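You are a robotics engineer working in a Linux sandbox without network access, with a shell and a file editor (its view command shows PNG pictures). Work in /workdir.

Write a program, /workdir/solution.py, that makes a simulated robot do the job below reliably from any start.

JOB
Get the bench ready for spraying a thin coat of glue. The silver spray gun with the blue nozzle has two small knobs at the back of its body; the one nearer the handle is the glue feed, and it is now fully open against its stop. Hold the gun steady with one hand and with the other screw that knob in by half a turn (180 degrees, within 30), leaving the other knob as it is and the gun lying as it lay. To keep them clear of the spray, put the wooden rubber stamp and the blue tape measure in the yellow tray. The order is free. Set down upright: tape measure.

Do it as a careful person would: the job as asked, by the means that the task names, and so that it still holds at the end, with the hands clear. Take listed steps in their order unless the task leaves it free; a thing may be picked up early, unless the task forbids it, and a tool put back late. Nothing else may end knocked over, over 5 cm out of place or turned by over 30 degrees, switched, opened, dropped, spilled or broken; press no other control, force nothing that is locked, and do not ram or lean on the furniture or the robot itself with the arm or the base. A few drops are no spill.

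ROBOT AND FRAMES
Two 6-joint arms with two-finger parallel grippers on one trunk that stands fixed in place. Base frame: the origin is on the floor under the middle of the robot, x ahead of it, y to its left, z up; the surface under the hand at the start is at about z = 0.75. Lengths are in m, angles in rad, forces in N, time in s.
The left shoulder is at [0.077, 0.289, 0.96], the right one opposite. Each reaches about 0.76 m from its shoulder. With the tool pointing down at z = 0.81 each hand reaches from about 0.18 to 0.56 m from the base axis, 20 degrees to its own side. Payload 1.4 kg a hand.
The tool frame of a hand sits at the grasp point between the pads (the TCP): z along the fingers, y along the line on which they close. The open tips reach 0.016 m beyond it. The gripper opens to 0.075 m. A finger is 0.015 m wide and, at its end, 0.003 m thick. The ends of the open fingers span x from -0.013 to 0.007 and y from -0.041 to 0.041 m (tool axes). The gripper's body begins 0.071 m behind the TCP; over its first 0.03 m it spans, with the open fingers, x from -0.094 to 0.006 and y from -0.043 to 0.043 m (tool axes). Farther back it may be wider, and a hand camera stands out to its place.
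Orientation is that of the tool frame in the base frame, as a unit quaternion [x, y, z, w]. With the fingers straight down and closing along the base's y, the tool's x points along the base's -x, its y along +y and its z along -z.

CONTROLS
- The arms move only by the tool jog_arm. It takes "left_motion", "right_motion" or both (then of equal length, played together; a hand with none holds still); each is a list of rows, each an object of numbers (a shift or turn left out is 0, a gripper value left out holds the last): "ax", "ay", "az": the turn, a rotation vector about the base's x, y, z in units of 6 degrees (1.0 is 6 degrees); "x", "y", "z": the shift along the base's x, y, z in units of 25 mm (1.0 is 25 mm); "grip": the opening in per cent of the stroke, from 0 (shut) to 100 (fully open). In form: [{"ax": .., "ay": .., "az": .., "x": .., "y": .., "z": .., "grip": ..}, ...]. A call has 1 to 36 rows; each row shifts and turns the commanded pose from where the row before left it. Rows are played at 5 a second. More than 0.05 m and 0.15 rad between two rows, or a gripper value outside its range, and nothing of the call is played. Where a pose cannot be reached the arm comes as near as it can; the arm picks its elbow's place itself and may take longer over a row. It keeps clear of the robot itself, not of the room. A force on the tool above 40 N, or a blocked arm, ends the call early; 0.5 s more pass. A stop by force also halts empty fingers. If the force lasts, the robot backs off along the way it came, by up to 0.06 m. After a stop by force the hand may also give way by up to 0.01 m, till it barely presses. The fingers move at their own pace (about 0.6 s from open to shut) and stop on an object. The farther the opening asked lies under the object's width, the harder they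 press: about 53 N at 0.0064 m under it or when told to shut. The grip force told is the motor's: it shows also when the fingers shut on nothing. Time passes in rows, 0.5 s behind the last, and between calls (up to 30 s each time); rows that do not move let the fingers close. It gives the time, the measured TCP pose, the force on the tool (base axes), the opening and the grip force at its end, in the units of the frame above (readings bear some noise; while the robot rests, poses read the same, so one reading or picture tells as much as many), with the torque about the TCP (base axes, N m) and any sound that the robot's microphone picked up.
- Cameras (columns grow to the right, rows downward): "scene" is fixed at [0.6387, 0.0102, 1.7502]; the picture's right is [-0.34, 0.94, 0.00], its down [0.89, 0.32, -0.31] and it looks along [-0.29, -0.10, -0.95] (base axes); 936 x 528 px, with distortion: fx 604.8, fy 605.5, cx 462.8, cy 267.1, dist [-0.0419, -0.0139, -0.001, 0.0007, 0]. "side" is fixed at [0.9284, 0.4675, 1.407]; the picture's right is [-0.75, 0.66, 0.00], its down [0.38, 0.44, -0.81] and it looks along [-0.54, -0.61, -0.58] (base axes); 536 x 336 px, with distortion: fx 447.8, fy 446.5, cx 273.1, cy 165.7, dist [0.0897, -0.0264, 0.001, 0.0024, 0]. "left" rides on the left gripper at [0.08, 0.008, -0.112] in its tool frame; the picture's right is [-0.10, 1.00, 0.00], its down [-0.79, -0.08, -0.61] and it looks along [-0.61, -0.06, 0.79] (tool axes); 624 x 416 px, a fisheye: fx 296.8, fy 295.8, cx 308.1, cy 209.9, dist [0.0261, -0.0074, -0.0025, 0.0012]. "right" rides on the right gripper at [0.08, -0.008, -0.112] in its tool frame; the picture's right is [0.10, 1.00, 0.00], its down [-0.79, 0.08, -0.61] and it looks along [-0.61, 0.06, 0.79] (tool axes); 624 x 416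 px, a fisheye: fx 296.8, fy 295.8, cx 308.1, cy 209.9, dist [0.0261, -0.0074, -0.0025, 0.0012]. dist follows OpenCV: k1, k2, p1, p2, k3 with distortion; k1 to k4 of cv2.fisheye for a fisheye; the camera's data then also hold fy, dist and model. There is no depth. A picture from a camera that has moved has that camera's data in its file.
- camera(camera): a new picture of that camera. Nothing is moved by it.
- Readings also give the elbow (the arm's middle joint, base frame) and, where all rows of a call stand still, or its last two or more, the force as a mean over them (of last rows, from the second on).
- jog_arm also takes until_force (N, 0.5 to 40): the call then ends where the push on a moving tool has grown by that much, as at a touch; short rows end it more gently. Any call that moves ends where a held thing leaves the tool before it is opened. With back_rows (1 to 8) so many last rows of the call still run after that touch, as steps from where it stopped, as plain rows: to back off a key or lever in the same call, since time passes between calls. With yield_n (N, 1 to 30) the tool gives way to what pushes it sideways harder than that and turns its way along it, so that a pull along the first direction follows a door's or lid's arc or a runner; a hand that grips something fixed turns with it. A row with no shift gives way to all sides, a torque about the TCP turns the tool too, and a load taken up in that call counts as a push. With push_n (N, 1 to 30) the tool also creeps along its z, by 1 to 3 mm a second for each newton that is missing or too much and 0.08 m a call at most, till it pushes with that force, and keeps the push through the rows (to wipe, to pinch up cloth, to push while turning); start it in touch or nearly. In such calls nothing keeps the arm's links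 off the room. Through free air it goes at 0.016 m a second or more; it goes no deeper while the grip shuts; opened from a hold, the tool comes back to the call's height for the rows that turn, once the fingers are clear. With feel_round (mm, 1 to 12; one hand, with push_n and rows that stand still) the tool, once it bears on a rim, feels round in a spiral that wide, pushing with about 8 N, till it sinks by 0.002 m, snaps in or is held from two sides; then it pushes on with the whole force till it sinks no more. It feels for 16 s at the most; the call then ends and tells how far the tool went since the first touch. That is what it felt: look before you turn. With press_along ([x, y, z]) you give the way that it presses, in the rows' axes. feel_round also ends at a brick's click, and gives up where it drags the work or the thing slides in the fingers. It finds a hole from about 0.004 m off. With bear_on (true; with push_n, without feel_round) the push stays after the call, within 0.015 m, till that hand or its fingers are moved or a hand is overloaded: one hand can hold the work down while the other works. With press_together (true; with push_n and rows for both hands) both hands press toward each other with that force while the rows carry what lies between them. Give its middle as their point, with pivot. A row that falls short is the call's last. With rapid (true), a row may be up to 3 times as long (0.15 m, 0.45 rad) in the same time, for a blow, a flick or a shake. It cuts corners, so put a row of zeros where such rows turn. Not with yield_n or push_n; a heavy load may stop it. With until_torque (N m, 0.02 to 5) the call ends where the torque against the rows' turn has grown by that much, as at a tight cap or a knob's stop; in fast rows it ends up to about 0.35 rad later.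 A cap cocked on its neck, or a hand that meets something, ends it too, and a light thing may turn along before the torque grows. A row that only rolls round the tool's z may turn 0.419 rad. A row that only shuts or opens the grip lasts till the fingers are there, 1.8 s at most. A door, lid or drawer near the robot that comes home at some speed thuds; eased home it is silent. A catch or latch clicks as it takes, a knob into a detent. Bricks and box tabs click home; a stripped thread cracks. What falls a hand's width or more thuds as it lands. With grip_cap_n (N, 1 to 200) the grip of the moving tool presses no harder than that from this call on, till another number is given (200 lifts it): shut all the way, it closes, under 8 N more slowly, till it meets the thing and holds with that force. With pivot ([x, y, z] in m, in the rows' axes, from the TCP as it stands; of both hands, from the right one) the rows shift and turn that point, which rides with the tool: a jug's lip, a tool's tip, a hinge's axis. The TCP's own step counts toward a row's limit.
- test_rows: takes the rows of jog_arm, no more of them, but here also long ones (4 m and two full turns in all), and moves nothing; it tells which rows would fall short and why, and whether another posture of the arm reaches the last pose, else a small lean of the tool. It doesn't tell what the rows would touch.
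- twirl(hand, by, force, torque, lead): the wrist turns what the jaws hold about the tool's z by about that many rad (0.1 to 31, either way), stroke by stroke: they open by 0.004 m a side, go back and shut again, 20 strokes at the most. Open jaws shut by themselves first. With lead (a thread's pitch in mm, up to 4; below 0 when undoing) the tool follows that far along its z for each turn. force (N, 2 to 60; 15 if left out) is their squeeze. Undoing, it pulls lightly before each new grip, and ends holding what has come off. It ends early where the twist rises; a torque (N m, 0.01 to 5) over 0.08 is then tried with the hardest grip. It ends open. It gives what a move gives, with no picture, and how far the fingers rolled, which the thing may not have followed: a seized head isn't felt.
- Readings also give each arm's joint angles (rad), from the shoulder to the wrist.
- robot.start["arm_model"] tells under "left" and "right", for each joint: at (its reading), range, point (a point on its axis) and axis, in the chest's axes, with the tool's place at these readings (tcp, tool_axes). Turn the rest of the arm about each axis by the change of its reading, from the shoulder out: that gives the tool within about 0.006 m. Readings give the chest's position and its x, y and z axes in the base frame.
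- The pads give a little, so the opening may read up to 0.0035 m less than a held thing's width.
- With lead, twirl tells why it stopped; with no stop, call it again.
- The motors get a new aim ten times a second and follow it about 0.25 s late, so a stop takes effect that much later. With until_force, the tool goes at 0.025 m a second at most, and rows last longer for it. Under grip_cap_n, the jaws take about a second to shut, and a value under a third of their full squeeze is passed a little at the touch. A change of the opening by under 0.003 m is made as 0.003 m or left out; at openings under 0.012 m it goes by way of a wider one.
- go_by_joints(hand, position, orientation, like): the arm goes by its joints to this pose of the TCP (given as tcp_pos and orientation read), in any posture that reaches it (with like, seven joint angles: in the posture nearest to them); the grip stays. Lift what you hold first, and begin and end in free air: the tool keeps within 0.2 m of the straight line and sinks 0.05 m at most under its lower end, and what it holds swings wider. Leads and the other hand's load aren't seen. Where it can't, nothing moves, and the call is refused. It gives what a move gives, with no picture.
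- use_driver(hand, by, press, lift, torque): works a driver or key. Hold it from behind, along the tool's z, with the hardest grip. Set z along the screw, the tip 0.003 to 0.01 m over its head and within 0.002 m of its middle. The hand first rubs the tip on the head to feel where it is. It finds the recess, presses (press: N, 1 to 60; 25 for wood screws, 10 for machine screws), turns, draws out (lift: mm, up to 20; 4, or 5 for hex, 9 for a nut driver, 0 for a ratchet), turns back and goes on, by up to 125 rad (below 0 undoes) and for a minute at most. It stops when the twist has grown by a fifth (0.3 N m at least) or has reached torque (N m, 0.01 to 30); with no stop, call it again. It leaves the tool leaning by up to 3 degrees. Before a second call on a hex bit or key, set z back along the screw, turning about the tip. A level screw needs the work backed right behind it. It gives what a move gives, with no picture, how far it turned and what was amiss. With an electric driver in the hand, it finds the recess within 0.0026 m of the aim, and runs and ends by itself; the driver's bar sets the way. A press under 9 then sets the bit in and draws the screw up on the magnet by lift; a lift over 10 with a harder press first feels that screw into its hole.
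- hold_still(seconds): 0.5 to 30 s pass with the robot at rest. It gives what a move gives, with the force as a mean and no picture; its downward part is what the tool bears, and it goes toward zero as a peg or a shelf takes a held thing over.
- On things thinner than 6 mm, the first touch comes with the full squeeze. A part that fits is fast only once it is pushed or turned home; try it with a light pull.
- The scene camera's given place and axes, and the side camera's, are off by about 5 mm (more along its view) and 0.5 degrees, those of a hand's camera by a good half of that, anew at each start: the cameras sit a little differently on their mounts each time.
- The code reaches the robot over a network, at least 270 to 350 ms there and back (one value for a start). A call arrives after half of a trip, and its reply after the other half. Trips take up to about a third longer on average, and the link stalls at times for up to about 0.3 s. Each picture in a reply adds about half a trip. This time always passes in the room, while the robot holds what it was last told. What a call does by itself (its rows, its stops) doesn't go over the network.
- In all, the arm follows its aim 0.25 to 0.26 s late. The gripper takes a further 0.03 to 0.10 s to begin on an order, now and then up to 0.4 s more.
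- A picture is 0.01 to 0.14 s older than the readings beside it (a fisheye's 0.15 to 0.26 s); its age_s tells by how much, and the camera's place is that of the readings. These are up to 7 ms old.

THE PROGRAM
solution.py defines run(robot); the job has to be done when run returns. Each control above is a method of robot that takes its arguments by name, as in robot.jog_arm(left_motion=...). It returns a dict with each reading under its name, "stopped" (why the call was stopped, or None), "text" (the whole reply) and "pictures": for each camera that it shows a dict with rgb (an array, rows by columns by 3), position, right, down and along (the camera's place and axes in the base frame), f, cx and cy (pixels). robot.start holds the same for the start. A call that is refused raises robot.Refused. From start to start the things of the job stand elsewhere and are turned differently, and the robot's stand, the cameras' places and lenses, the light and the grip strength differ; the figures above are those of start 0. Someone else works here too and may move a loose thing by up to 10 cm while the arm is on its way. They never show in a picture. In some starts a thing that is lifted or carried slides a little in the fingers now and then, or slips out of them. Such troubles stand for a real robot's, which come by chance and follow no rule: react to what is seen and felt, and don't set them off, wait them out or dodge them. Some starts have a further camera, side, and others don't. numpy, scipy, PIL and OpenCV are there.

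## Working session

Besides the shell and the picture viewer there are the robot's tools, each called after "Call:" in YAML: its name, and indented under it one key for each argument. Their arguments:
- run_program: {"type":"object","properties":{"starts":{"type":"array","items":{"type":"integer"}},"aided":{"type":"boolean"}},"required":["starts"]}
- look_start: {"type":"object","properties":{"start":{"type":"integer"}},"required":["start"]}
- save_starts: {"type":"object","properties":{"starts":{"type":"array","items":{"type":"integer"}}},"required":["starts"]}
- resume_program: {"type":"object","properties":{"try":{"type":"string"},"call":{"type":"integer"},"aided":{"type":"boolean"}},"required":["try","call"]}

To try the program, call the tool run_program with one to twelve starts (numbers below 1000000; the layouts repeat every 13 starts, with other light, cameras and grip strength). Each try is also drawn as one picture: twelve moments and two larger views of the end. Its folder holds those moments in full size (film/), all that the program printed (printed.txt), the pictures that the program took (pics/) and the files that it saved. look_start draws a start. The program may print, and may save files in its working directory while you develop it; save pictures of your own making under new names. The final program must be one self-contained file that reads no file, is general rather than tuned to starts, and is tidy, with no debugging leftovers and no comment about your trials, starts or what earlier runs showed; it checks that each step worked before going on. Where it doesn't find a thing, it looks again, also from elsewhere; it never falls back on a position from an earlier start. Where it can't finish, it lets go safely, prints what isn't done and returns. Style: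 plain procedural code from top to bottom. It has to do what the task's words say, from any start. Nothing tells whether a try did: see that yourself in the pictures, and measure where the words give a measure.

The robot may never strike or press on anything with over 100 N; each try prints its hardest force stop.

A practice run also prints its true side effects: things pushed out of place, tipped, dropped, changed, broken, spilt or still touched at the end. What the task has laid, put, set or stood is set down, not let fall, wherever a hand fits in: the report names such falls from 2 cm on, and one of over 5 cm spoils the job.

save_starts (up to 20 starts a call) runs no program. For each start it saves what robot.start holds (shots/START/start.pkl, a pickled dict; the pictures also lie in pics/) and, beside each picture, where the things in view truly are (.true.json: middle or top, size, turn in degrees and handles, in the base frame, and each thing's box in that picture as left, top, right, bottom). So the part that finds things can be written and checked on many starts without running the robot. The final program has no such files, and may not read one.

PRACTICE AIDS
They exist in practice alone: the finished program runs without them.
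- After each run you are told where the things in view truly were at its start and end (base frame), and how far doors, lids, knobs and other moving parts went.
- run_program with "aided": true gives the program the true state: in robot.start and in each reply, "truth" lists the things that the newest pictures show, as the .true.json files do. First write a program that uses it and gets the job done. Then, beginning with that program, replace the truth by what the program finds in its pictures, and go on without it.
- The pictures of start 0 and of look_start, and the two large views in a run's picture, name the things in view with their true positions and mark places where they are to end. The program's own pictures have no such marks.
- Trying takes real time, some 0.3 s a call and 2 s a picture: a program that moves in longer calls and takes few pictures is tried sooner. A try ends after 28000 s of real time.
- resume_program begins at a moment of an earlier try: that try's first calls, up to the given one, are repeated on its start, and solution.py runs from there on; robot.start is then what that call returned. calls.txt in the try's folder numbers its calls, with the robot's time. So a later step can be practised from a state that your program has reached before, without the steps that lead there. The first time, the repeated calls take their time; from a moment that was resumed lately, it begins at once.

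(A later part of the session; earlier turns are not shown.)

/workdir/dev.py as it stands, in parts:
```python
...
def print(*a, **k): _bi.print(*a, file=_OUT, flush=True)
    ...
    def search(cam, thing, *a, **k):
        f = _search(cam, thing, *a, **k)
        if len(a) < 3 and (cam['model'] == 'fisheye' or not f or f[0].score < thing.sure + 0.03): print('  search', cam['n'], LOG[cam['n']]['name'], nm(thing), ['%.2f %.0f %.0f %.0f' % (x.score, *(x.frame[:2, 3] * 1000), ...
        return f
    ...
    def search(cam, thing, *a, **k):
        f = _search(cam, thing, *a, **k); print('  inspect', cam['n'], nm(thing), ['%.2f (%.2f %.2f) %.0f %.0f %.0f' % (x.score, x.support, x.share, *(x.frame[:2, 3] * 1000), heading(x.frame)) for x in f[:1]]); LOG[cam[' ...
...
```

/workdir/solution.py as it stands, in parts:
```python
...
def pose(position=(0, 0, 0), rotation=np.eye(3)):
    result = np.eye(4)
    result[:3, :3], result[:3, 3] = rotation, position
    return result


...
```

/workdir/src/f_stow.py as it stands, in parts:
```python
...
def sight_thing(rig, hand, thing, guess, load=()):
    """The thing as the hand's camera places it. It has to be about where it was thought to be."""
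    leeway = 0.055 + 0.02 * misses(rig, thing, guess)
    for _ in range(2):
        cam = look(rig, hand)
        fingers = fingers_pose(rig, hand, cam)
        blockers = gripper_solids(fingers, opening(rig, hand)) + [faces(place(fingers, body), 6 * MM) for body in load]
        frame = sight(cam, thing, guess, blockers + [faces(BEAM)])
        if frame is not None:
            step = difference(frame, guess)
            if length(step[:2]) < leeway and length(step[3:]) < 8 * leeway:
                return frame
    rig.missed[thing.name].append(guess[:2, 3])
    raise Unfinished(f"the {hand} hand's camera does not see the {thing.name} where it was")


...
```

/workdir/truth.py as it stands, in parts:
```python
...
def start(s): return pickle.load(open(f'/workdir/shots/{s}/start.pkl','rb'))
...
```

Call:
run_program:
  starts: [437,438,439,440,441,442,443,444,445,446,447,448]

```text
start 437: the program ran to its end; ended at 424 s after 176 calls; force stops 0; side effects: none; picture: runs/028_start437/film.png
truly, at the start (base frame, m): glue spray gun middle [0.618, -0.128, 0.771], turned 21.0 degrees; glue flow knob middle [0.527, -0.111, 0.765], turned to 360.0 degrees (shut 0.0, open 360.0); check stamp middle [0.306, -0.194, 0.789], turned 151.0 degrees; pad tray top [0.298, -0.006, 0.754], turned -91.0 degrees; tape measure middle [0.431, 0.041, 0.783], turned -22.0 degrees; heel pad tray middle [0.298, -0.006, 0.77], turned -91.0 degrees; spray width knob middle [0.527, -0.088, 0.765], turned to 180.0 degrees (shut 0.0, open 180.0); spray gun trigger middle [0.624, -0.126, 0.771], turned to -0.0 degrees (shut 0.0, open 16.0); crumpled film scrap middle [0.718, -0.259, 0.755]; medium foam insole middle [0.696, 0.176, 0.755], turned -179.0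 degrees; medium foam insole middle [0.7, 0.179, 0.758], turned -180.0 degrees; blue crate lid middle [0.658, -0.495, 0.757], turned -90.0 degrees; woven sack of foam blanks middle [0.708, -0.491, 0.824], turned -89.0 degrees
truly, at the end (base frame, m): glue spray gun middle [0.619, -0.13, 0.771], turned 22.0 degrees; glue flow knob middle [0.528, -0.114, 0.765], turned to 185.4 degrees (shut 0.0, open 360.0); check stamp middle [0.3, -0.049, 0.793], turned 161.0 degrees; pad tray top [0.299, -0.006, 0.754], turned -91.0 degrees; tape measure middle [0.298, 0.035, 0.787], turned -1.0 degrees; blue air hose middle [0.591, -0.649, 0.797]
truly, parts that move: glue flow knob turns from 0 (shut) to 360 (open) degrees: 360 at the start, 185.4 to 360 on the way, 185.4 at the end; spray width knob turns from 0 (shut) to 180 (open) degrees: 180 at the start, 180 to 180 on the way, 180 at the end; spray gun trigger turns from 0 (shut) to 16 (open) degrees: -0 at the start, -0 to -0 on the way, -0 at the end

start 438: the program ran to its end; ended at 366 s after 153 calls; force stops 0; side effects: none; picture: runs/028_start438/film.png
truly, at the start (base frame, m): glue spray gun middle [0.618, -0.128, 0.771], turned 21.0 degrees; glue flow knob middle [0.527, -0.111, 0.765], turned to 360.0 degrees (shut 0.0, open 360.0); check stamp middle [0.38, -0.139, 0.789], turned 156.0 degrees; pad tray top [0.327, 0.0, 0.754], turned -172.0 degrees; tape measure middle [0.461, 0.196, 0.783], turned -114.0 degrees; heel pad tray middle [0.327, 0.0, 0.77], turned -172.0 degrees; spray width knob middle [0.527, -0.088, 0.765], turned to 180.0 degrees (shut 0.0, open 180.0); spray gun trigger middle [0.624, -0.126, 0.771], turned to -0.0 degrees (shut 0.0, open 16.0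); crumpled film scrap middle [0.718, -0.259, 0.755]
truly, at the end (base frame, m): glue spray gun middle [0.618, -0.13, 0.771], turned 22.0 degrees; glue flow knob middle [0.527, -0.115, 0.765], turned to 186.1 degrees (shut 0.0, open 360.0); check stamp middle [0.277, -0.009, 0.793], turned 112.0 degrees; pad tray top [0.327, 0.0, 0.754], turned -172.0 degrees; tape measure middle [0.359, 0.003, 0.787], turned 68.0 degrees; blue air hose middle [0.591, -0.649, 0.797]
truly, parts that move: glue flow knob turns from 0 (shut) to 360 (open) degrees: 360 at the start, 186.1 to 360 on the way, 186.1 at the end; spray width knob turns from 0 (shut) to 180 (open) degrees: 180 at the start, 180 to 180 on the way, 180 at the end; spray gun trigger turns from 0 (shut) to 16 (open) degrees: -0 at the start, -0 to -0 on the way, -0 at the end

start 439: the program ran to its end; ended at 356 s after 150 calls; force stops 0; side effects: none; picture: runs/028_start439/film.png
truly, at the start (base frame, m): glue spray gun middle [0.618, -0.128, 0.771], turned 21.0 degrees; glue flow knob middle [0.527, -0.111, 0.765], turned to 360.0 degrees (shut 0.0, open 360.0); check stamp middle [0.442, -0.127, 0.789], turned -76.0 degrees; pad tray top [0.336, 0.145, 0.754], turned -99.0 degrees; tape measure middle [0.442, -0.016, 0.783], turned -174.0 degrees; heel pad tray middle [0.336, 0.145, 0.77], turned -99.0 degrees; spray width knob middle [0.527, -0.088, 0.765], turned to 180.0 degrees (shut 0.0, open 180.0); spray gun trigger middle [0.624, -0.126, 0.771], turned to -0.0 degrees (shut 0.0, open 16.0); medium foam insole middle [0.696, 0.176, 0.755], turned -179.0 degrees; medium foam insole middle [0.7, 0.179, 0.758], turned -180.0 degrees
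truly, at the end (base frame, m): glue spray gun middle [0.617, -0.129, 0.771], turned 22.0 degrees; glue flow knob middle [0.527, -0.112, 0.765], turned to 181.3 degrees (shut 0.0, open 360.0); check stamp middle [0.345, 0.19, 0.793], turned -24.0 degrees; pad tray top [0.336, 0.145, 0.754], turned -99.0 degrees; tape measure middle [0.331, 0.105, 0.787], turned -100.0 degrees; heel pad tray middle [0.336, 0.145, 0.77], turned -99.0 degrees; blue air hose middle [0.59, -0.649, 0.797]; blue crate lid middle [0.658, -0.495, 0.757], turned -90.0 degrees
truly, parts that move: glue flow knob turns from 0 (shut) to 360 (open) degrees: 360 at the start, 181.3 to 360 on the way, 181.3 at the end; spray width knob turns from 0 (shut) to 180 (open) degrees: 180 at the start, 180 to 180 on the way, 180 at the end; spray gun trigger turns from 0 (shut) to 16 (open) degrees: -0 at the start, -0 to -0 on the way, -0 at the end

start 440: the program ran to its end; ended at 336 s after 151 calls; force stops 0; side effects: none; picture: runs/028_start440/film.png
truly, at the start (base frame, m): glue spray gun middle [0.618, -0.128, 0.771], turned 21.0 degrees; glue flow knob middle [0.527, -0.111, 0.765], turned to 360.0 degrees (shut 0.0, open 360.0); check stamp middle [0.263, -0.006, 0.789], turned -21.0 degrees; pad tray top [0.294, 0.151, 0.754], turned 79.0 degrees; tape measure middle [0.431, 0.155, 0.783], turned -47.0 degrees; heel pad tray middle [0.294, 0.151, 0.77], turned 79.0 degrees; blue air hose middle [0.591, -0.649, 0.797]; medium foam insole middle [0.696, 0.176, 0.755], turned -179.0 degrees; medium foam insole middle [0.7, 0.179, 0.758], turned -180.0 degrees; blue crate lid middle [0.658, -0.495, 0.757], turned -90.0 degrees; woven sack of foam blanks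 middle [0.708, -0.491, 0.824], turned -89.0 degrees; spray width knob middle [0.527, -0.088, 0.765], turned to 180.0 degrees (shut 0.0, open 180.0); yellow glue hose middle [0.769, -0.456, 0.901]
truly, at the end (base frame, m): glue spray gun middle [0.62, -0.13, 0.771], turned 21.0 degrees; glue flow knob middle [0.529, -0.113, 0.765], turned to 181.6 degrees (shut 0.0, open 360.0); check stamp middle [0.283, 0.112, 0.793], turned -11.0 degrees; pad tray top [0.294, 0.151, 0.754], turned 79.0 degrees; tape measure middle [0.3, 0.19, 0.787], turned -11.0 degrees; heel pad tray middle [0.294, 0.151, 0.77], turned 79.0 degrees; blue air hose middle [0.591, -0.649, 0.797]
truly, parts that move: glue flow knob turns from 0 (shut) to 360 (open) degrees: 360 at the start, 181.6 to 360 on the way, 181.6 at the end; spray width knob turns from 0 (shut) to 180 (open) degrees: 180 at the start, 180 to 180 on the way, 180 at the end; spray gun trigger turns from 0 (shut) to 16 (open) degrees: -0 at the start, -0 to -0 on the way, -0 at the end

start 441: the program ran to its end; ended at 372 s after 161 calls; force stops 0; side effects: none; picture: runs/028_start441/film.png
truly, at the start (base frame, m): glue spray gun middle [0.618, -0.128, 0.771], turned 21.0 degrees; glue flow knob middle [0.527, -0.111, 0.765], turned to 360.0 degrees (shut 0.0, open 360.0); check stamp middle [0.423, -0.204, 0.789], turned 151.0 degrees; pad tray top [0.299, 0.151, 0.754], turned -41.0 degrees; tape measure middle [0.397, -0.03, 0.783], turned 32.0 degrees; heel pad tray middle [0.299, 0.151, 0.77], turned -41.0 degrees; spray width knob middle [0.527, -0.088, 0.765], turned to 180.0 degrees (shut 0.0, open 180.0); blue air hose middle [0.591, -0.649, 0.797]; medium foam insole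 middle [0.696, 0.176, 0.755], turned -179.0 degrees
truly, at the end (base frame, m): glue spray gun middle [0.622, -0.125, 0.771], turned 21.0 degrees; glue flow knob middle [0.532, -0.109, 0.765], turned to 181.2 degrees (shut 0.0, open 360.0); check stamp middle [0.251, 0.178, 0.793], turned -146.0 degrees; pad tray top [0.299, 0.151, 0.754], turned -41.0 degrees; tape measure middle [0.319, 0.127, 0.787], turned 62.0 degrees; heel pad tray middle [0.299, 0.151, 0.77], turned -41.0 degrees; blue air hose middle [0.592, -0.646, 0.797]; blue crate lid middle [0.658, -0.495, 0.757], turned -90.0 degrees
truly, parts that move: glue flow knob turns from 0 (shut) to 360 (open) degrees: 360 at the start, 181.2 to 360 on the way, 181.2 at the end; spray width knob turns from 0 (shut) to 180 (open) degrees: 180 at the start, 180 to 180 on the way, 180 at the end; spray gun trigger turns from 0 (shut) to 16 (open) degrees: -0 at the start, -0 to -0 on the way, -0 at the end

start 442: the program ran to its end; ended at 354 s after 146 calls; force stops 0; side effects: none; picture: runs/028_start442/film.png
truly, at the start (base frame, m): glue spray gun middle [0.618, -0.128, 0.771], turned 21.0 degrees; glue flow knob middle [0.527, -0.111, 0.765], turned to 360.0 degrees (shut 0.0, open 360.0); check stamp middle [0.349, -0.141, 0.789], turned -112.0 degrees; pad tray top [0.372, 0.037, 0.754], turned 174.0 degrees; tape measure middle [0.448, 0.185, 0.783], turned 161.0 degrees; spray width knob middle [0.527, -0.088, 0.765], turned to 180.0 degrees (shut 0.0, open 180.0); heel pad tray middle [0.372, 0.037, 0.77], turned 174.0 degrees; spray gun trigger middle [0.624, -0.126, 0.771], turned to -0.0 degrees (shut 0.0, open 16.0); crumpled film scrap middle [0.718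, -0.259, 0.755]
truly, at the end (base frame, m): glue spray gun middle [0.619, -0.13, 0.771], turned 21.0 degrees; glue flow knob middle [0.528, -0.113, 0.765], turned to 182.2 degrees (shut 0.0, open 360.0); check stamp middle [0.312, 0.044, 0.793], turned -94.0 degrees; pad tray top [0.372, 0.037, 0.754], turned 174.0 degrees; tape measure middle [0.361, 0.04, 0.787], turned 86.0 degrees; blue air hose middle [0.591, -0.649, 0.797]; blue crate lid middle [0.658, -0.495, 0.757], turned -90.0 degrees
truly, parts that move: glue flow knob turns from 0 (shut) to 360 (open) degrees: 360 at the start, 182.2 to 360 on the way, 182.2 at the end; spray width knob turns from 0 (shut) to 180 (open) degrees: 180 at the start, 180 to 180 on the way, 180 at the end; spray gun trigger turns from 0 (shut) to 16 (open) degrees: -0 at the start, -0 to -0 on the way, -0 at the end

start 443: the program ran to its end; ended at 346 s after 147 calls; force stops 0; side effects: none; picture: runs/028_start443/film.png
truly, at the start (base frame, m): glue spray gun middle [0.618, -0.128, 0.771], turned 21.0 degrees; glue flow knob middle [0.527, -0.111, 0.765], turned to 360.0 degrees (shut 0.0, open 360.0); check stamp middle [0.304, -0.244, 0.789], turned -137.0 degrees; pad tray top [0.33, -0.047, 0.754], turned -101.0 degrees; tape measure middle [0.405, 0.149, 0.783], turned -94.0 degrees; heel pad tray middle [0.33, -0.047, 0.77], turned -101.0 degrees; spray width knob middle [0.527, -0.088, 0.765], turned to 180.0 degrees (shut 0.0, open 180.0); spray gun trigger middle [0.624, -0.126, 0.771], turned to -0.0 degrees (shut 0.0, open 16.0); medium foam insole middle [0.696, 0.176, 0.755], turned -179.0 degrees; crumpled film scrap middle [0.718, -0.259, 0.755]; medium foam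 insole middle [0.7, 0.179, 0.758], turned -180.0 degrees
truly, at the end (base frame, m): glue spray gun middle [0.619, -0.129, 0.771], turned 21.0 degrees; glue flow knob middle [0.528, -0.112, 0.765], turned to 181.7 degrees (shut 0.0, open 360.0); check stamp middle [0.322, -0.087, 0.793], turned -26.0 degrees; pad tray top [0.33, -0.047, 0.754], turned -101.0 degrees; tape measure middle [0.336, -0.008, 0.787], turned -101.0 degrees; blue air hose middle [0.59, -0.649, 0.797]; blue crate lid middle [0.658, -0.495, 0.757], turned -90.0 degrees
truly, parts that move: glue flow knob turns from 0 (shut) to 360 (open) degrees: 360 at the start, 181.7 to 360 on the way, 181.7 at the end; spray width knob turns from 0 (shut) to 180 (open) degrees: 180 at the start, 180 to 180 on the way, 180 at the end; spray gun trigger turns from 0 (shut) to 16 (open) degrees: -0 at the start, -0 to -0 on the way, -0 at the end

start 444: the program ran to its end; ended at 366 s after 152 calls; force stops 0; side effects: none; picture: runs/028_start444/film.png
truly, at the start (base frame, m): glue spray gun middle [0.618, -0.128, 0.771], turned 21.0 degrees; glue flow knob middle [0.527, -0.111, 0.765], turned to 360.0 degrees (shut 0.0, open 360.0); check stamp middle [0.39, -0.107, 0.789], turned -27.0 degrees; pad tray top [0.289, 0.061, 0.754], turned 114.0 degrees; tape measure middle [0.448, 0.083, 0.783], turned -122.0 degrees; heel pad tray middle [0.289, 0.061, 0.77], turned 114.0 degrees; spray width knob middle [0.527, -0.088, 0.765], turned to 180.0 degrees (shut 0.0, open 180.0); spray gun trigger middle [0.624, -0.126, 0.771], turned to -0.0 degrees (shut 0.0, open 16.0); crumpled film scrap middle [0.718, -0.259, 0.755]
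truly, at the end (base frame, m): glue spray gun middle [0.619, -0.13, 0.771], turned 22.0 degrees; glue flow knob middle [0.528, -0.114, 0.765], turned to 183.8 degrees (shut 0.0, open 360.0); check stamp middle [0.275, 0.088, 0.793], turned 23.0 degrees; pad tray top [0.289, 0.061, 0.754], turned 114.0 degrees; tape measure middle [0.305, 0.024, 0.787], turned 115.0 degrees; blue air hose middle [0.591, -0.649, 0.797]
truly, parts that move: glue flow knob turns from 0 (shut) to 360 (open) degrees: 360 at the start, 183.8 to 360 on the way, 183.8 at the end; spray width knob turns from 0 (shut) to 180 (open) degrees: 180 at the start, 180 to 180 on the way, 180 at the end; spray gun trigger turns from 0 (shut) to 16 (open) degrees: -0 at the start, -0 to -0 on the way, -0 at the end

start 445: the program ran to its end; ended at 398 s after 164 calls; force stops 0; side effects: none; picture: runs/028_start445/film.png
truly, at the start (base frame, m): glue spray gun middle [0.618, -0.128, 0.771], turned 21.0 degrees; glue flow knob middle [0.527, -0.111, 0.765], turned to 360.0 degrees (shut 0.0, open 360.0); check stamp middle [0.27, -0.102, 0.789], turned -1.0 degrees; pad tray top [0.314, 0.139, 0.754], turned -95.0 degrees; tape measure middle [0.457, 0.086, 0.783], turned -99.0 degrees; heel pad tray middle [0.314, 0.139, 0.77], turned -95.0 degrees; blue air hose middle [0.591, -0.649, 0.797]; spray width knob middle [0.527, -0.088, 0.765], turned to 180.0 degrees (shut 0.0, open 180.0); blue crate lid middle [0.658, -0.495, 0.757], turned -90.0 degrees; woven sack of foam blanks middle [0.708, -0.491, 0.824], turned -89.0 degrees; medium foam insole middle [0.696, 0.176, 0.755], turned -179.0 degrees; spray gun trigger middle [0.624, -0.126, 0.771], turned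 to -0.0 degrees (shut 0.0, open 16.0); medium foam insole middle [0.7, 0.179, 0.758], turned -180.0 degrees; yellow glue hose middle [0.769, -0.456, 0.901]
truly, at the end (base frame, m): glue spray gun middle [0.618, -0.129, 0.771], turned 21.0 degrees; glue flow knob middle [0.527, -0.112, 0.765], turned to 183.5 degrees (shut 0.0, open 360.0); check stamp middle [0.313, 0.091, 0.793], turned 27.0 degrees; pad tray top [0.314, 0.139, 0.754], turned -95.0 degrees; tape measure middle [0.315, 0.179, 0.787], turned 175.0 degrees; heel pad tray middle [0.314, 0.139, 0.77], turned -95.0 degrees; blue air hose middle [0.591, -0.649, 0.797]; blue crate lid middle [0.658, -0.495, 0.757], turned -90.0 degrees
truly, parts that move: glue flow knob turns from 0 (shut) to 360 (open) degrees: 360 at the start, 183.5 to 360 on the way, 183.5 at the end; spray width knob turns from 0 (shut) to 180 (open) degrees: 180 at the start, 180 to 180 on the way, 180 at the end; spray gun trigger turns from 0 (shut) to 16 (open) degrees: -0 at the start, -0 to -0 on the way, -0 at the end

start 446: the program ran to its end; ended at 373 s after 160 calls; force stops 0; side effects: none; picture: runs/028_start446/film.png
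truly, at the start (base frame, m): glue spray gun middle [0.668, -0.078, 0.771], turned 21.0 degrees; glue flow knob middle [0.577, -0.061, 0.765], turned to 360.0 degrees (shut 0.0, open 360.0); check stamp middle [0.39, -0.214, 0.789], turned 159.0 degrees; pad tray top [0.339, 0.103, 0.754], turned -24.0 degrees; tape measure middle [0.508, 0.202, 0.783], turned -60.0 degrees; heel pad tray middle [0.339, 0.103, 0.77], turned -24.0 degrees; spray width knob middle [0.577, -0.039, 0.765], turned to 180.0 degrees (shut 0.0, open 180.0); spray gun trigger middle [0.674, -0.076, 0.771], turned to -0.0 degrees (shut 0.0, open 16.0)
truly, at the end (base frame, m): glue spray gun middle [0.669, -0.08, 0.771], turned 21.0 degrees; glue flow knob middle [0.578, -0.063, 0.765], turned to 185.3 degrees (shut 0.0, open 360.0); check stamp middle [0.296, 0.127, 0.793], turned -112.0 degrees; pad tray top [0.339, 0.103, 0.754], turned -24.0 degrees; tape measure middle [0.378, 0.087, 0.787], turned -24.0 degrees; blue air hose middle [0.64, -0.599, 0.797]; heel pad tray middle [0.339, 0.103, 0.77], turned -24.0 degrees
truly, parts that move: glue flow knob turns from 0 (shut) to 360 (open) degrees: 360 at the start, 185.3 to 360 on the way, 185.3 at the end; spray width knob turns from 0 (shut) to 180 (open) degrees: 180 at the start, 180 to 180 on the way, 180 at the end; spray gun trigger turns from 0 (shut) to 16 (open) degrees: -0 at the start, -0 to -0 on the way, -0 at the end

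start 447: the program ran to its end; ended at 343 s after 150 calls; force stops 0; side effects: none; picture: runs/028_start447/film.png
truly, at the start (base frame, m): glue spray gun middle [0.618, -0.078, 0.771], turned 21.0 degrees; glue flow knob middle [0.527, -0.061, 0.765], turned to 360.0 degrees (shut 0.0, open 360.0); check stamp middle [0.397, -0.08, 0.789], turned 10.0 degrees; pad tray top [0.266, 0.05, 0.754], turned 85.0 degrees; tape measure middle [0.449, 0.045, 0.783], turned -128.0 degrees; heel pad tray middle [0.266, 0.05, 0.77], turned 85.0 degrees; spray width knob middle [0.527, -0.038, 0.765], turned to 180.0 degrees (shut 0.0, open 180.0); medium foam insole middle [0.696, 0.226, 0.755], turned -179.0 degrees; medium foam insole middle [0.7, 0.229, 0.758], turned -180.0 degrees; spray gun trigger middle [0.624, -0.076, 0.771], turned to -0.0 degrees (shut 0.0, open 16.0)
truly, at the end (base frame, m): glue spray gun middle [0.619, -0.079, 0.771], turned 21.0 degrees; glue flow knob middle [0.528, -0.062, 0.765], turned to 182.6 degrees (shut 0.0, open 360.0); check stamp middle [0.262, 0.005, 0.793], turned 26.0 degrees; pad tray top [0.266, 0.05, 0.754], turned 85.0 degrees; tape measure middle [0.269, 0.09, 0.787], turned -5.0 degrees; blue air hose middle [0.591, -0.599, 0.797]; blue crate lid middle [0.658, -0.445, 0.757], turned -90.0 degrees
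truly, parts that move: glue flow knob turns from 0 (shut) to 360 (open) degrees: 360 at the start, 182.6 to 360 on the way, 182.6 at the end; spray width knob turns from 0 (shut) to 180 (open) degrees: 180 at the start, 180 to 180 on the way, 180 at the end; spray gun trigger turns from 0 (shut) to 16 (open) degrees: -0 at the start, -0 to -0 on the way, -0 at the end

start 448: the program ran to its end; ended at 855 s after 323 calls; force stops 0; side effects: none; picture: runs/028_start448/film.png
truly, at the start (base frame, m): glue spray gun middle [0.618, -0.128, 0.771], turned 21.0 degrees; glue flow knob middle [0.527, -0.111, 0.765], turned to 360.0 degrees (shut 0.0, open 360.0); check stamp middle [0.27, -0.099, 0.789], turned -93.0 degrees; pad tray top [0.295, 0.134, 0.754], turned -24.0 degrees; tape measure middle [0.441, -0.027, 0.783], turned 116.0 degrees; heel pad tray middle [0.295, 0.134, 0.77], turned -24.0 degrees; spray width knob middle [0.527, -0.088, 0.765], turned to 180.0 degrees (shut 0.0, open 180.0); spray gun trigger middle [0.624, -0.126, 0.771], turned to -0.0 degrees (shut 0.0, open 16.0); medium foam insole middle [0.696, 0.176, 0.755], turned -179.0 degrees; medium foam insole middle [0.7, 0.179, 0.758], turned -180.0 degrees
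truly, at the end (base frame, m): glue spray gun middle [0.618, -0.129, 0.771], turned 22.0 degrees; glue flow knob middle [0.527, -0.113, 0.765], turned to 182.8 degrees (shut 0.0, open 360.0); check stamp middle [0.331, 0.116, 0.793], turned -99.0 degrees; pad tray top [0.295, 0.134, 0.754], turned -24.0 degrees; tape measure middle [0.266, 0.142, 0.787], turned -114.0 degrees; heel pad tray middle [0.295, 0.134, 0.77], turned -24.0 degrees; blue air hose middle [0.591, -0.649, 0.797]; blue crate lid middle [0.658, -0.495, 0.757], turned -90.0 degrees
truly, parts that move: glue flow knob turns from 0 (shut) to 360 (open) degrees: 360 at the start, 182.8 to 360 on the way, 182.8 at the end; spray width knob turns from 0 (shut) to 180 (open) degrees: 180 at the start, 180 to 180 on the way, 180 at the end; spray gun trigger turns from 0 (shut) to 16 (open) degrees: -0 at the start, -0 to -0 on the way, -0 at the end
```

```bash
cd /workdir; for s in $(seq 437 448); do echo "== $s: $(grep -c STROKE runs/028_start$s/out.txt) strokes; slid $(grep slid runs/028_start$s/out.txt | awk '{printf $2" "}')"; grep "^Look\|^LIE\|^TURN\|LOST\|Not done\|^   t\|Stopping\|does not show\|steps" runs/028_start$s/out.txt | sed 's/ask .* F \[/F [/' | cut -c1-170; done
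```

```text
== 437: 5 strokes; slid 1 4 4 0 0 
   t36 l 7 F [  0.0  -0.1   0.3] stopped in row 9 (left hand): the held thing left the tool; the commanded pose is now the measured one 
Looking again: the tape measure is not in the fingers.
LIE tape measure t78
  steps ['17.5 F-3.3', '2.2>4.8 F0.3', '-4.8>4.4 F3.6', '4.4>5.0 F-0.4']
  steps ['14.0 F0.0', '-2.0>-1.0 F-0.4', '-9.0>-1.4 F3.2', '-1.4>-1.0 F0.8']
== 438: 5 strokes; slid 1 0 0 0 
  steps ['12.3 F-1.7', '-2.0>-0.0 F-1.7', '-9.0>-0.8 F2.1', '-0.8>-0.2 F-1.5']
  steps ['14.2 F1.1', '-2.0>-2.2 F1.1', '-9.0>-2.6 F4.3', '-2.6>-2.3 F0.1']
== 439: 5 strokes; slid 0 0 0 0 
  steps ['11.0 F-3.2', '-1.9>2.9 F1.4', '2.9>3.4 F-0.4']
  steps ['15.3 F-0.9', '-2.0>-1.0 F-0.2', '-9.0>-1.1 F0.0', '-1.1>-0.8 F-0.1']
== 440: 5 strokes; slid 2 1 5 0 
  steps ['15.6 F-3.8', '-1.4>6.2 F6.6', '6.2>7.4 F-0.5']
  steps ['13.0 F-1.0', '-2.0>0.0 F1.9', '-9.0>-0.7 F6.5', '-0.7>-0.1 F0.6']
== 441: 5 strokes; slid 3 8 1 0 
  steps ['16.9 F-2.8', '5.9>16.2 F3.4', '16.2>17.1 F-1.7']
  steps ['13.0 F-0.3', '-1.8>2.2 F1.5', '2.2>3.1 F-0.6']
== 442: 5 strokes; slid 1 3 2 1 
  steps ['14.3 F-1.5', '0.6>4.7 F0.4', '4.7>5.0 F-0.9']
  steps ['15.0 F-2.6', '-1.3>-0.6 F-0.5', '-8.3>-1.2 F3.4', '-1.2>-0.7 F0.8']
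== 443: 5 strokes; slid 2 11 0 0 
  steps ['24.5 F-1.7', '8.5>10.5 F-0.7', '1.5>10.2 F1.3', '10.2>10.5 F-2.1']
  steps ['13.1 F0.2', '-2.0>0.0 F1.6', '-9.0>-0.3 F4.9', '-0.3>0.1 F0.4']
== 444: 5 strokes; slid 1 0 0 0 
  steps ['11.7 F-4.0', '-2.0>4.9 F1.1', '4.9>5.2 F-1.0']
  steps ['12.7 F-1.3', '-2.0>0.4 F-0.8', '-9.0>-0.3 F2.6', '-0.3>0.2 F0.2']
== 445: 5 strokes; slid 4 0 1 0 
   t35 l 6 F [  0.4   0.9   0.1] stopped in row 7 (left hand): the held thing left the tool; the commanded pose is now the measured one 
Looking again: the tape measure is not in the fingers.
LIE tape measure t74
  steps ['12.6 F-1.9', '-2.0>5.2 F3.4', '5.2>5.9 F-1.4']
  steps ['14.9 F-1.7', '-2.0>-1.9 F0.9', '-9.0>-2.6 F4.9', '-2.6>-2.1 F0.6']
== 446: 5 strokes; slid 2 6 2 1 
  steps ['18.5 F-2.2', '4.4>9.7 F0.6', '9.7>9.8 F-1.3']
  steps ['15.6 F-1.3', '-1.1>3.2 F-0.2', '3.2>3.4 F-0.2']
== 447: 5 strokes; slid 2 1 0 0 
  steps ['13.6 F-1.6', '-0.8>3.8 F0.8', '3.8>4.0 F-1.6']
  steps ['12.9 F-1.2', '-2.0>-1.9 F-1.4', '-9.0>-2.2 F2.4', '-2.2>-1.7 F-1.3']
== 448: 5 strokes; slid 52 0 3 0 0 0 0 6 0 0 4 3 0 
   t37 l 6 F [  0.6  -0.9  -1.5] stopped in row 8 (left hand): the held thing left the tool; the commanded pose is now the measured one 
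Looking again: the tape measure is not in the fingers.
  pic 7 tray LOST 0.06
LIE tape measure t79
   t116 l 11 F [  0.4  -0.4  -0.2] stopped in row 4 (left hand): the held thing left the tool; the commanded pose is now the measured one 
Looking again: the tape measure is not in the fingers.
  pic 15 tray LOST 0.07
LIE SIDE t144
TURN right pitch 44 to [390.6 -63.7] -60 tilt 82 2.0 s
   t171 r 6 F [  0.9  -0.4   0.4] stopped in row 8 (right hand): the held thing left the tool; the commanded pose is now the measured one 
Looking again: the tape measure is not in the fingers.
  pic 20 tray LOST 0.24
LIE SIDE t200
TURN right pitch 20 to [450.0 -20.0] 60 tilt 0 1.0 s
  steps ['11.6 F-4.3', '1.1>4.5 F2.0', '-5.9>4.3 F3.7', '4.3>4.3 F-0.3']
LIE SIDE t272
TURN right pitch 44 to [390.6 -63.7] -60 tilt 82 1.0 s
  steps ['8.8 F-2.9', '-2.0>2.9 F-2.0', '2.9>2.9 F-1.2']
  pic 35 tray LOST 0.13
LIE END t358
TURN right pitch 20 to [400.0 -140.0] 30 tilt 0 0.7 s
  steps ['10.8 F-3.0', '-1.8>0.0 F1.0', '-8.8>-1.1 F3.5', '-1.1>-0.9 F0.4']
  pic 43 tray LOST 0.01
LIE END t433
TURN right pitch 44 to [382.7 -110.0] -60 tilt 82 0.9 s
  steps ['10.6 F-2.3', '-2.0>9.0 F1.8', '9.0>9.5 F-1.3']
  pic 50 tray LOST 0.00
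LIE tape measure t522
  steps ['17.9 F-1.5', '2.1>15.3 F4.4', '15.3>16.2 F-0.8']
  steps ['13.8 F-0.5', '-1.6>1.1 F3.1', '-8.6>0.5 F7.7', '0.5>1.1 F1.2']
```

```bash
cd /workdir; python3 - <<'E'
import glob,re
for f in sorted(glob.glob('runs/0[12]*/out.txt')):
    for l in open(f):
        m=re.search(r'pic (\d+) (stamp|tape measure|tray) sup .* off \[(.*?)\]',l)
        if m:
            v=[float(x) for x in re.findall(r'-?\d+\.\d',m.group(3))]
            if len(v)==3 and (v[0]**2+v[1]**2)**.5>36 and f[5:8] not in('024','025','026'): print(f[5:17],l.strip()[:110])
        if 'where it was' in l and f[5:8] not in('024','025','026'): print(f[5:17],l.strip())
E
```

```text
016_start46/ pic 27 tray sup 0.95 sh 0.48 off [-17.1  32.4   2.9] [  2.2  -3.2  -3.5] z 1
016_start46/ pic 32 tray sup 0.98 sh 0.47 off [-16.5  33.4   2.9] [  2.2  -3.2  -3.4] z 1
016_start46/ pic 37 tray sup 0.95 sh 0.46 off [-16.8  32.2   4.0] [  2.2  -3.5  -3.6] z 2
017_start46/ pic 16 tray sup 0.97 sh 0.59 off [-18.9  30.7   3.7] [  3.1  -2.5  -3.5] z 2
017_start50/ pic 9 stamp sup 0.83 sh 1.00 off [-23.3 -35.2   1.7] [ -2.5   2.1  10.6] z -0
017_start51/ pic 7 tray sup 0.66 sh 0.62 off [-37.5 119.0   2.4] [  0.3  -6.1  89.8] z -3
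017_start51/ pic 13 tray sup 0.69 sh 0.61 off [-36.0 117.6   2.9] [  6.3   1.7 -89.7] z -2
017_start51/ pic 24 tray sup 0.62 sh 0.62 off [-38.2 120.7   1.5] [ -0.6  -6.3  89.7] z -4
017_start51/ pic 30 tray sup 0.65 sh 0.62 off [-37.2 118.7   2.2] [  6.5   1.7 -89.9] z -3
017_start51/ pic 36 tray sup 0.57 sh 0.62 off [-37.4 123.1   0.7] [ -1.3  -9.5  84.8] z -3
021_start306 pic 12 tray sup 0.98 sh 0.68 off [ -1.7  37.7  -4.1] [  2.1  -1.6  -3.2] z -4
021_start307 Looking again: the left hand's camera does not see the tray where it was.
021_start309 pic 6 tray sup 0.83 sh 0.43 off [ -7.4 -37.5   3.4] [  0.7  -0.1   0.1] z 4
021_start309 pic 7 tray sup 0.76 sh 0.70 off [  6.8  37.3  -1.0] [ -0.1   0.7  -0.0] z 3
021_start311 pic 12 tray sup 0.97 sh 0.28 off [  5.9  42.7  16.6] [  5.5   0.3   1.5] z 17
022_start402 pic 8 tray sup 0.71 sh 0.76 off [ -9.9  40.6  15.6] [  8.7   1.8   0.3] z 16
022_start402 pic 16 tray sup 0.89 sh 0.42 off [ -7.8  39.7  23.7] [  2.9   1.7   0.0] z 24
022_start409 Looking again: the left hand's camera does not see the tray where it was.
027_start428 pic 16 tray sup 0.88 sh 0.80 off [-10.3  38.5  16.7] [  6.3  -0.7   0.7] z 16
027_start432 pic 13 stamp sup 0.73 sh 1.00 off [  1.3  39.4  -0.2] [  5.8  -0.1   4.2] z -0
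027_start435 Looking again: the left hand's camera does not see the stamp where it was.
027_start435 Looking again: the left hand's camera does not see the stamp where it was.
028_start441 pic 8 tray sup 0.76 sh 0.75 off [ -4.1  41.0  14.1] [  8.7   1.5   0.2] z 14
028_start441 pic 16 tray sup 0.95 sh 0.65 off [ -8.1  48.5  15.2] [  5.8  -1.1  -0.0] z 15
```

View /workdir/runs/028_start448/film.png

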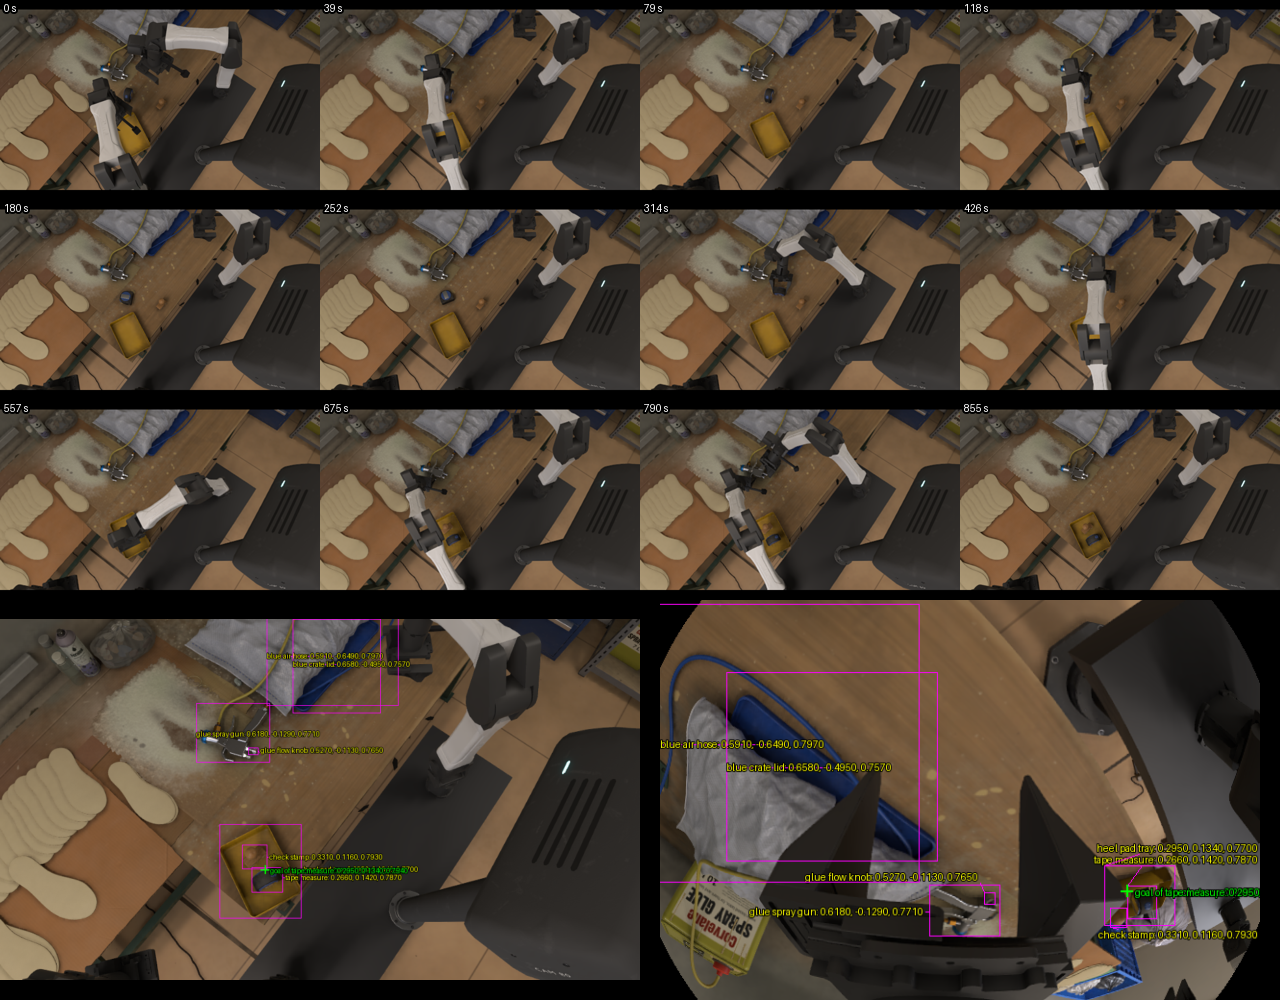

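```bash
cd /workdir; sed -i 's/leeway = 0.055 + 0.02 \* misses/leeway = 0.06 + 0.02 * misses/' src/f_stow.py; cat >> dev.py <<'E'
MOVED = False
if MOVED:
    _once = set(); _plan3, _work_knob = plan, work_knob
    def stale(rig, frame, tag):
        rng = np.random.default_rng(int(abs(rig.robot.start['left_tcp_pos'][0]) * 1e4) + len(_once)); _once.add(tag)
        while True:
            a = rng.uniform(0, 6.28); d = rng.uniform(.04, .1) * np.array([np.cos(a), np.sin(a), 0])
            if tag == 'gun' or 0.27 < frame[0, 3] + d[0] < 0.47: break
        print('STALE', tag, d * 1000); return pose(d) @ frame
    def plan(rig, thing, places):
        if thing.name not in _once: places[thing.name] = stale(rig, places[thing.name], thing.name)
        elif 'tray' not in _once: places['tray'] = stale(rig, places['tray'], 'tray')
        return _plan3(rig, thing, places)
    def work_knob(rig, gun): return _work_knob(rig, gun if 'gun' in _once else stale(rig, gun, 'gun'))
E
(cat src/[a-z]_*.py; sed 's/^MOVED = False/MOVED = True/' dev.py) > solution.py; python3 -c "import solution"
```

```text
(no output)
```

Call:
run_program:
  starts: [449,450,451,452,453,454]

```text
start 449: the program ran to its end; ended at 353 s after 149 calls; force stops 0; side effects: none; picture: runs/029_start449/film.png
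truly, at the start (base frame, m): glue spray gun middle [0.618, -0.128, 0.771], turned 21.0 degrees; glue flow knob middle [0.527, -0.111, 0.765], turned to 360.0 degrees (shut 0.0, open 360.0); check stamp middle [0.307, -0.232, 0.789], turned -124.0 degrees; pad tray top [0.314, -0.051, 0.754], turned -145.0 degrees; tape measure middle [0.469, 0.133, 0.783], turned 50.0 degrees; heel pad tray middle [0.314, -0.051, 0.77], turned -145.0 degrees; spray width knob middle [0.527, -0.088, 0.765], turned to 180.0 degrees (shut 0.0, open 180.0); spray gun trigger middle [0.624, -0.126, 0.771], turned to -0.0 degrees (shut 0.0, open 16.0); crumpled film scrap middle [0.718, -0.259, 0.755]; blue crate lid middle [0.658, -0.495, 0.757], turned -90.0 degrees; woven sack of foam blanks middle [0.708, -0.491, 0.824], turned -89.0 degrees; yellow glue hose middle [0.769, -0.456, 0.901]
truly, at the end (base frame, m): glue spray gun middle [0.618, -0.129, 0.771], turned 21.0 degrees; glue flow knob middle [0.528, -0.112, 0.765], turned to 184.0 degrees (shut 0.0, open 360.0); check stamp middle [0.294, -0.06, 0.793], turned -101.0 degrees; pad tray top [0.314, -0.051, 0.754], turned -145.0 degrees; tape measure middle [0.258, -0.095, 0.787], turned -57.0 degrees; blue air hose middle [0.591, -0.649, 0.797]; blue crate lid middle [0.658, -0.495, 0.757], turned -90.0 degrees
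truly, parts that move: glue flow knob turns from 0 (shut) to 360 (open) degrees: 360 at the start, 183.9 to 360 on the way, 184 at the end; spray width knob turns from 0 (shut) to 180 (open) degrees: 180 at the start, 180 to 180 on the way, 180 at the end; spray gun trigger turns from 0 (shut) to 16 (open) degrees: -0 at the start, -0 to -0 on the way, -0 at the end

start 450: the program ran to its end; ended at 356 s after 156 calls; force stops 0; side effects: none; picture: runs/029_start450/film.png
truly, at the start (base frame, m): glue spray gun middle [0.618, -0.128, 0.771], turned 21.0 degrees; glue flow knob middle [0.527, -0.111, 0.765], turned to 360.0 degrees (shut 0.0, open 360.0); check stamp middle [0.306, -0.194, 0.789], turned 151.0 degrees; pad tray top [0.298, -0.006, 0.754], turned -91.0 degrees; tape measure middle [0.431, 0.041, 0.783], turned -22.0 degrees; heel pad tray middle [0.298, -0.006, 0.77], turned -91.0 degrees; spray width knob middle [0.527, -0.088, 0.765], turned to 180.0 degrees (shut 0.0, open 180.0); spray gun trigger middle [0.624, -0.126, 0.771], turned to -0.0 degrees (shut 0.0, open 16.0); crumpled film scrap middle [0.718, -0.259, 0.755]; medium foam insole middle [0.696, 0.176, 0.755], turned -179.0 degrees
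truly, at the end (base frame, m): glue spray gun middle [0.619, -0.13, 0.771], turned 22.0 degrees; glue flow knob middle [0.528, -0.114, 0.765], turned to 184.9 degrees (shut 0.0, open 360.0); check stamp middle [0.301, -0.016, 0.793], turned -79.0 degrees; pad tray top [0.298, -0.006, 0.754], turned -91.0 degrees; tape measure middle [0.296, 0.039, 0.787], turned -3.0 degrees; blue air hose middle [0.591, -0.649, 0.797]
truly, parts that move: glue flow knob turns from 0 (shut) to 360 (open) degrees: 360 at the start, 184.9 to 360 on the way, 184.9 at the end; spray width knob turns from 0 (shut) to 180 (open) degrees: 180 at the start, 180 to 180 on the way, 180 at the end; spray gun trigger turns from 0 (shut) to 16 (open) degrees: -0 at the start, -0 to -0 on the way, -0 at the end

start 451: the program ran to its end; ended at 600 s after 226 calls; force stops 0; side effects: none; picture: runs/029_start451/film.png
truly, at the start (base frame, m): glue spray gun middle [0.618, -0.128, 0.771], turned 21.0 degrees; glue flow knob middle [0.527, -0.111, 0.765], turned to 360.0 degrees (shut 0.0, open 360.0); check stamp middle [0.38, -0.139, 0.789], turned 156.0 degrees; pad tray top [0.327, 0.0, 0.754], turned -172.0 degrees; tape measure middle [0.461, 0.196, 0.783], turned -114.0 degrees; heel pad tray middle [0.327, 0.0, 0.77], turned -172.0 degrees; spray width knob middle [0.527, -0.088, 0.765], turned to 180.0 degrees (shut 0.0, open 180.0); blue air hose middle [0.591, -0.649, 0.797]; blue crate lid middle [0.658, -0.495, 0.757], turned -90.0 degrees; spray gun trigger middle [0.624, -0.126, 0.771], turned to -0.0 degrees (shut 0.0, open 16.0); woven sack of foam blanks middle [0.708, -0.491, 0.824], turned -89.0 degrees; medium foam insole middle [0.696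, 0.176, 0.755], turned -179.0 degrees; medium foam insole middle [0.7, 0.179, 0.758], turned -180.0 degrees
truly, at the end (base frame, m): glue spray gun middle [0.619, -0.13, 0.771], turned 21.0 degrees; glue flow knob middle [0.529, -0.114, 0.765], turned to 184.2 degrees (shut 0.0, open 360.0); check stamp middle [0.286, -0.007, 0.793], turned 143.0 degrees; pad tray top [0.327, 0.0, 0.754], turned -172.0 degrees; tape measure middle [0.364, 0.01, 0.787], turned 98.0 degrees; blue air hose middle [0.59, -0.649, 0.797]
truly, parts that move: glue flow knob turns from 0 (shut) to 360 (open) degrees: 360 at the start, 184.2 to 360 on the way, 184.2 at the end; spray width knob turns from 0 (shut) to 180 (open) degrees: 180 at the start, 180 to 180 on the way, 180 at the end; spray gun trigger turns from 0 (shut) to 16 (open) degrees: -0 at the start, -0 to -0 on the way, -0 at the end

start 452: the program ran to its end; ended at 422 s after 184 calls; force stops 0; side effects: none; picture: runs/029_start452/film.png
truly, at the start (base frame, m): glue spray gun middle [0.618, -0.128, 0.771], turned 21.0 degrees; glue flow knob middle [0.527, -0.111, 0.765], turned to 360.0 degrees (shut 0.0, open 360.0); check stamp middle [0.442, -0.127, 0.789], turned -76.0 degrees; pad tray top [0.336, 0.145, 0.754], turned -99.0 degrees; tape measure middle [0.442, -0.016, 0.783], turned -174.0 degrees; heel pad tray middle [0.336, 0.145, 0.77], turned -99.0 degrees; spray width knob middle [0.527, -0.088, 0.765], turned to 180.0 degrees (shut 0.0, open 180.0); spray gun trigger middle [0.624, -0.126, 0.771], turned to -0.0 degrees (shut 0.0, open 16.0); medium foam insole middle [0.696, 0.176, 0.755], turned -179.0 degrees; medium foam insole middle [0.7, 0.179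, 0.758], turned -180.0 degrees
truly, at the end (base frame, m): glue spray gun middle [0.618, -0.129, 0.771], turned 22.0 degrees; glue flow knob middle [0.527, -0.112, 0.765], turned to 181.2 degrees (shut 0.0, open 360.0); check stamp middle [0.329, 0.1, 0.793], turned -24.0 degrees; pad tray top [0.336, 0.145, 0.754], turned -99.0 degrees; tape measure middle [0.344, 0.192, 0.787], turned 155.0 degrees; heel pad tray middle [0.336, 0.145, 0.77], turned -99.0 degrees; blue air hose middle [0.591, -0.649, 0.797]; blue crate lid middle [0.658, -0.495, 0.757], turned -90.0 degrees
truly, parts that move: glue flow knob turns from 0 (shut) to 360 (open) degrees: 360 at the start, 181.2 to 360 on the way, 181.2 at the end; spray width knob turns from 0 (shut) to 180 (open) degrees: 180 at the start, 180 to 180 on the way, 180 at the end; spray gun trigger turns from 0 (shut) to 16 (open) degrees: -0 at the start, -0 to -0 on the way, -0 at the end

start 453: the program ran to its end; ended at 412 s after 170 calls; force stops 0; side effects: none; picture: runs/029_start453/film.png
truly, at the start (base frame, m): glue spray gun middle [0.618, -0.128, 0.771], turned 21.0 degrees; glue flow knob middle [0.527, -0.111, 0.765], turned to 360.0 degrees (shut 0.0, open 360.0); check stamp middle [0.263, -0.006, 0.789], turned -21.0 degrees; pad tray top [0.294, 0.151, 0.754], turned 79.0 degrees; tape measure middle [0.431, 0.155, 0.783], turned -47.0 degrees; heel pad tray middle [0.294, 0.151, 0.77], turned 79.0 degrees; blue air hose middle [0.591, -0.649, 0.797]; spray width knob middle [0.527, -0.088, 0.765], turned to 180.0 degrees (shut 0.0, open 180.0); blue crate lid middle [0.658, -0.495, 0.757], turned -90.0 degrees
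truly, at the end (base frame, m): glue spray gun middle [0.619, -0.13, 0.771], turned 21.0 degrees; glue flow knob middle [0.528, -0.113, 0.765], turned to 181.4 degrees (shut 0.0, open 360.0); check stamp middle [0.291, 0.123, 0.793], turned -56.0 degrees; pad tray top [0.294, 0.151, 0.754], turned 79.0 degrees; tape measure middle [0.306, 0.2, 0.787], turned -10.0 degrees; heel pad tray middle [0.294, 0.151, 0.77], turned 79.0 degrees; blue air hose middle [0.591, -0.649, 0.797]
truly, parts that move: glue flow knob turns from 0 (shut) to 360 (open) degrees: 360 at the start, 181.4 to 360 on the way, 181.4 at the end; spray width knob turns from 0 (shut) to 180 (open) degrees: 180 at the start, 180 to 180 on the way, 180 at the end; spray gun trigger turns from 0 (shut) to 16 (open) degrees: -0 at the start, -0 to -0 on the way, -0 at the end

start 454: the program ran to its end; ended at 696 s after 258 calls; force stops 0; side effects: none; picture: runs/029_start454/film.png
truly, at the start (base frame, m): glue spray gun middle [0.618, -0.128, 0.771], turned 21.0 degrees; glue flow knob middle [0.527, -0.111, 0.765], turned to 360.0 degrees (shut 0.0, open 360.0); check stamp middle [0.423, -0.204, 0.789], turned 151.0 degrees; pad tray top [0.299, 0.151, 0.754], turned -41.0 degrees; tape measure middle [0.397, -0.03, 0.783], turned 32.0 degrees; heel pad tray middle [0.299, 0.151, 0.77], turned -41.0 degrees; spray width knob middle [0.527, -0.088, 0.765], turned to 180.0 degrees (shut 0.0, open 180.0); spray gun trigger middle [0.624, -0.126, 0.771], turned to -0.0 degrees (shut 0.0, open 16.0); medium foam insole middle [0.696, 0.176, 0.755], turned -179.0 degrees; medium foam insole middle [0.7, 0.179, 0.758], turned -180.0 degrees
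truly, at the end (base frame, m): glue spray gun middle [0.618, -0.129, 0.771], turned 22.0 degrees; glue flow knob middle [0.527, -0.113, 0.765], turned to 183.2 degrees (shut 0.0, open 360.0); check stamp middle [0.246, 0.193, 0.793], turned -130.0 degrees; pad tray top [0.275, 0.185, 0.754], turned -40.0 degrees; tape measure middle [0.257, 0.254, 0.787], turned -49.0 degrees; heel pad tray middle [0.275, 0.185, 0.77], turned -40.0 degrees; blue air hose middle [0.591, -0.649, 0.797]; blue crate lid middle [0.658, -0.495, 0.757], turned -90.0 degrees
truly, parts that move: glue flow knob turns from 0 (shut) to 360 (open) degrees: 360 at the start, 183.2 to 360 on the way, 183.2 at the end; spray width knob turns from 0 (shut) to 180 (open) degrees: 180 at the start, 180 to 180 on the way, 180 at the end; spray gun trigger turns from 0 (shut) to 16 (open) degrees: -0 at the start, -0 to -0 on the way, -0 at the end
```

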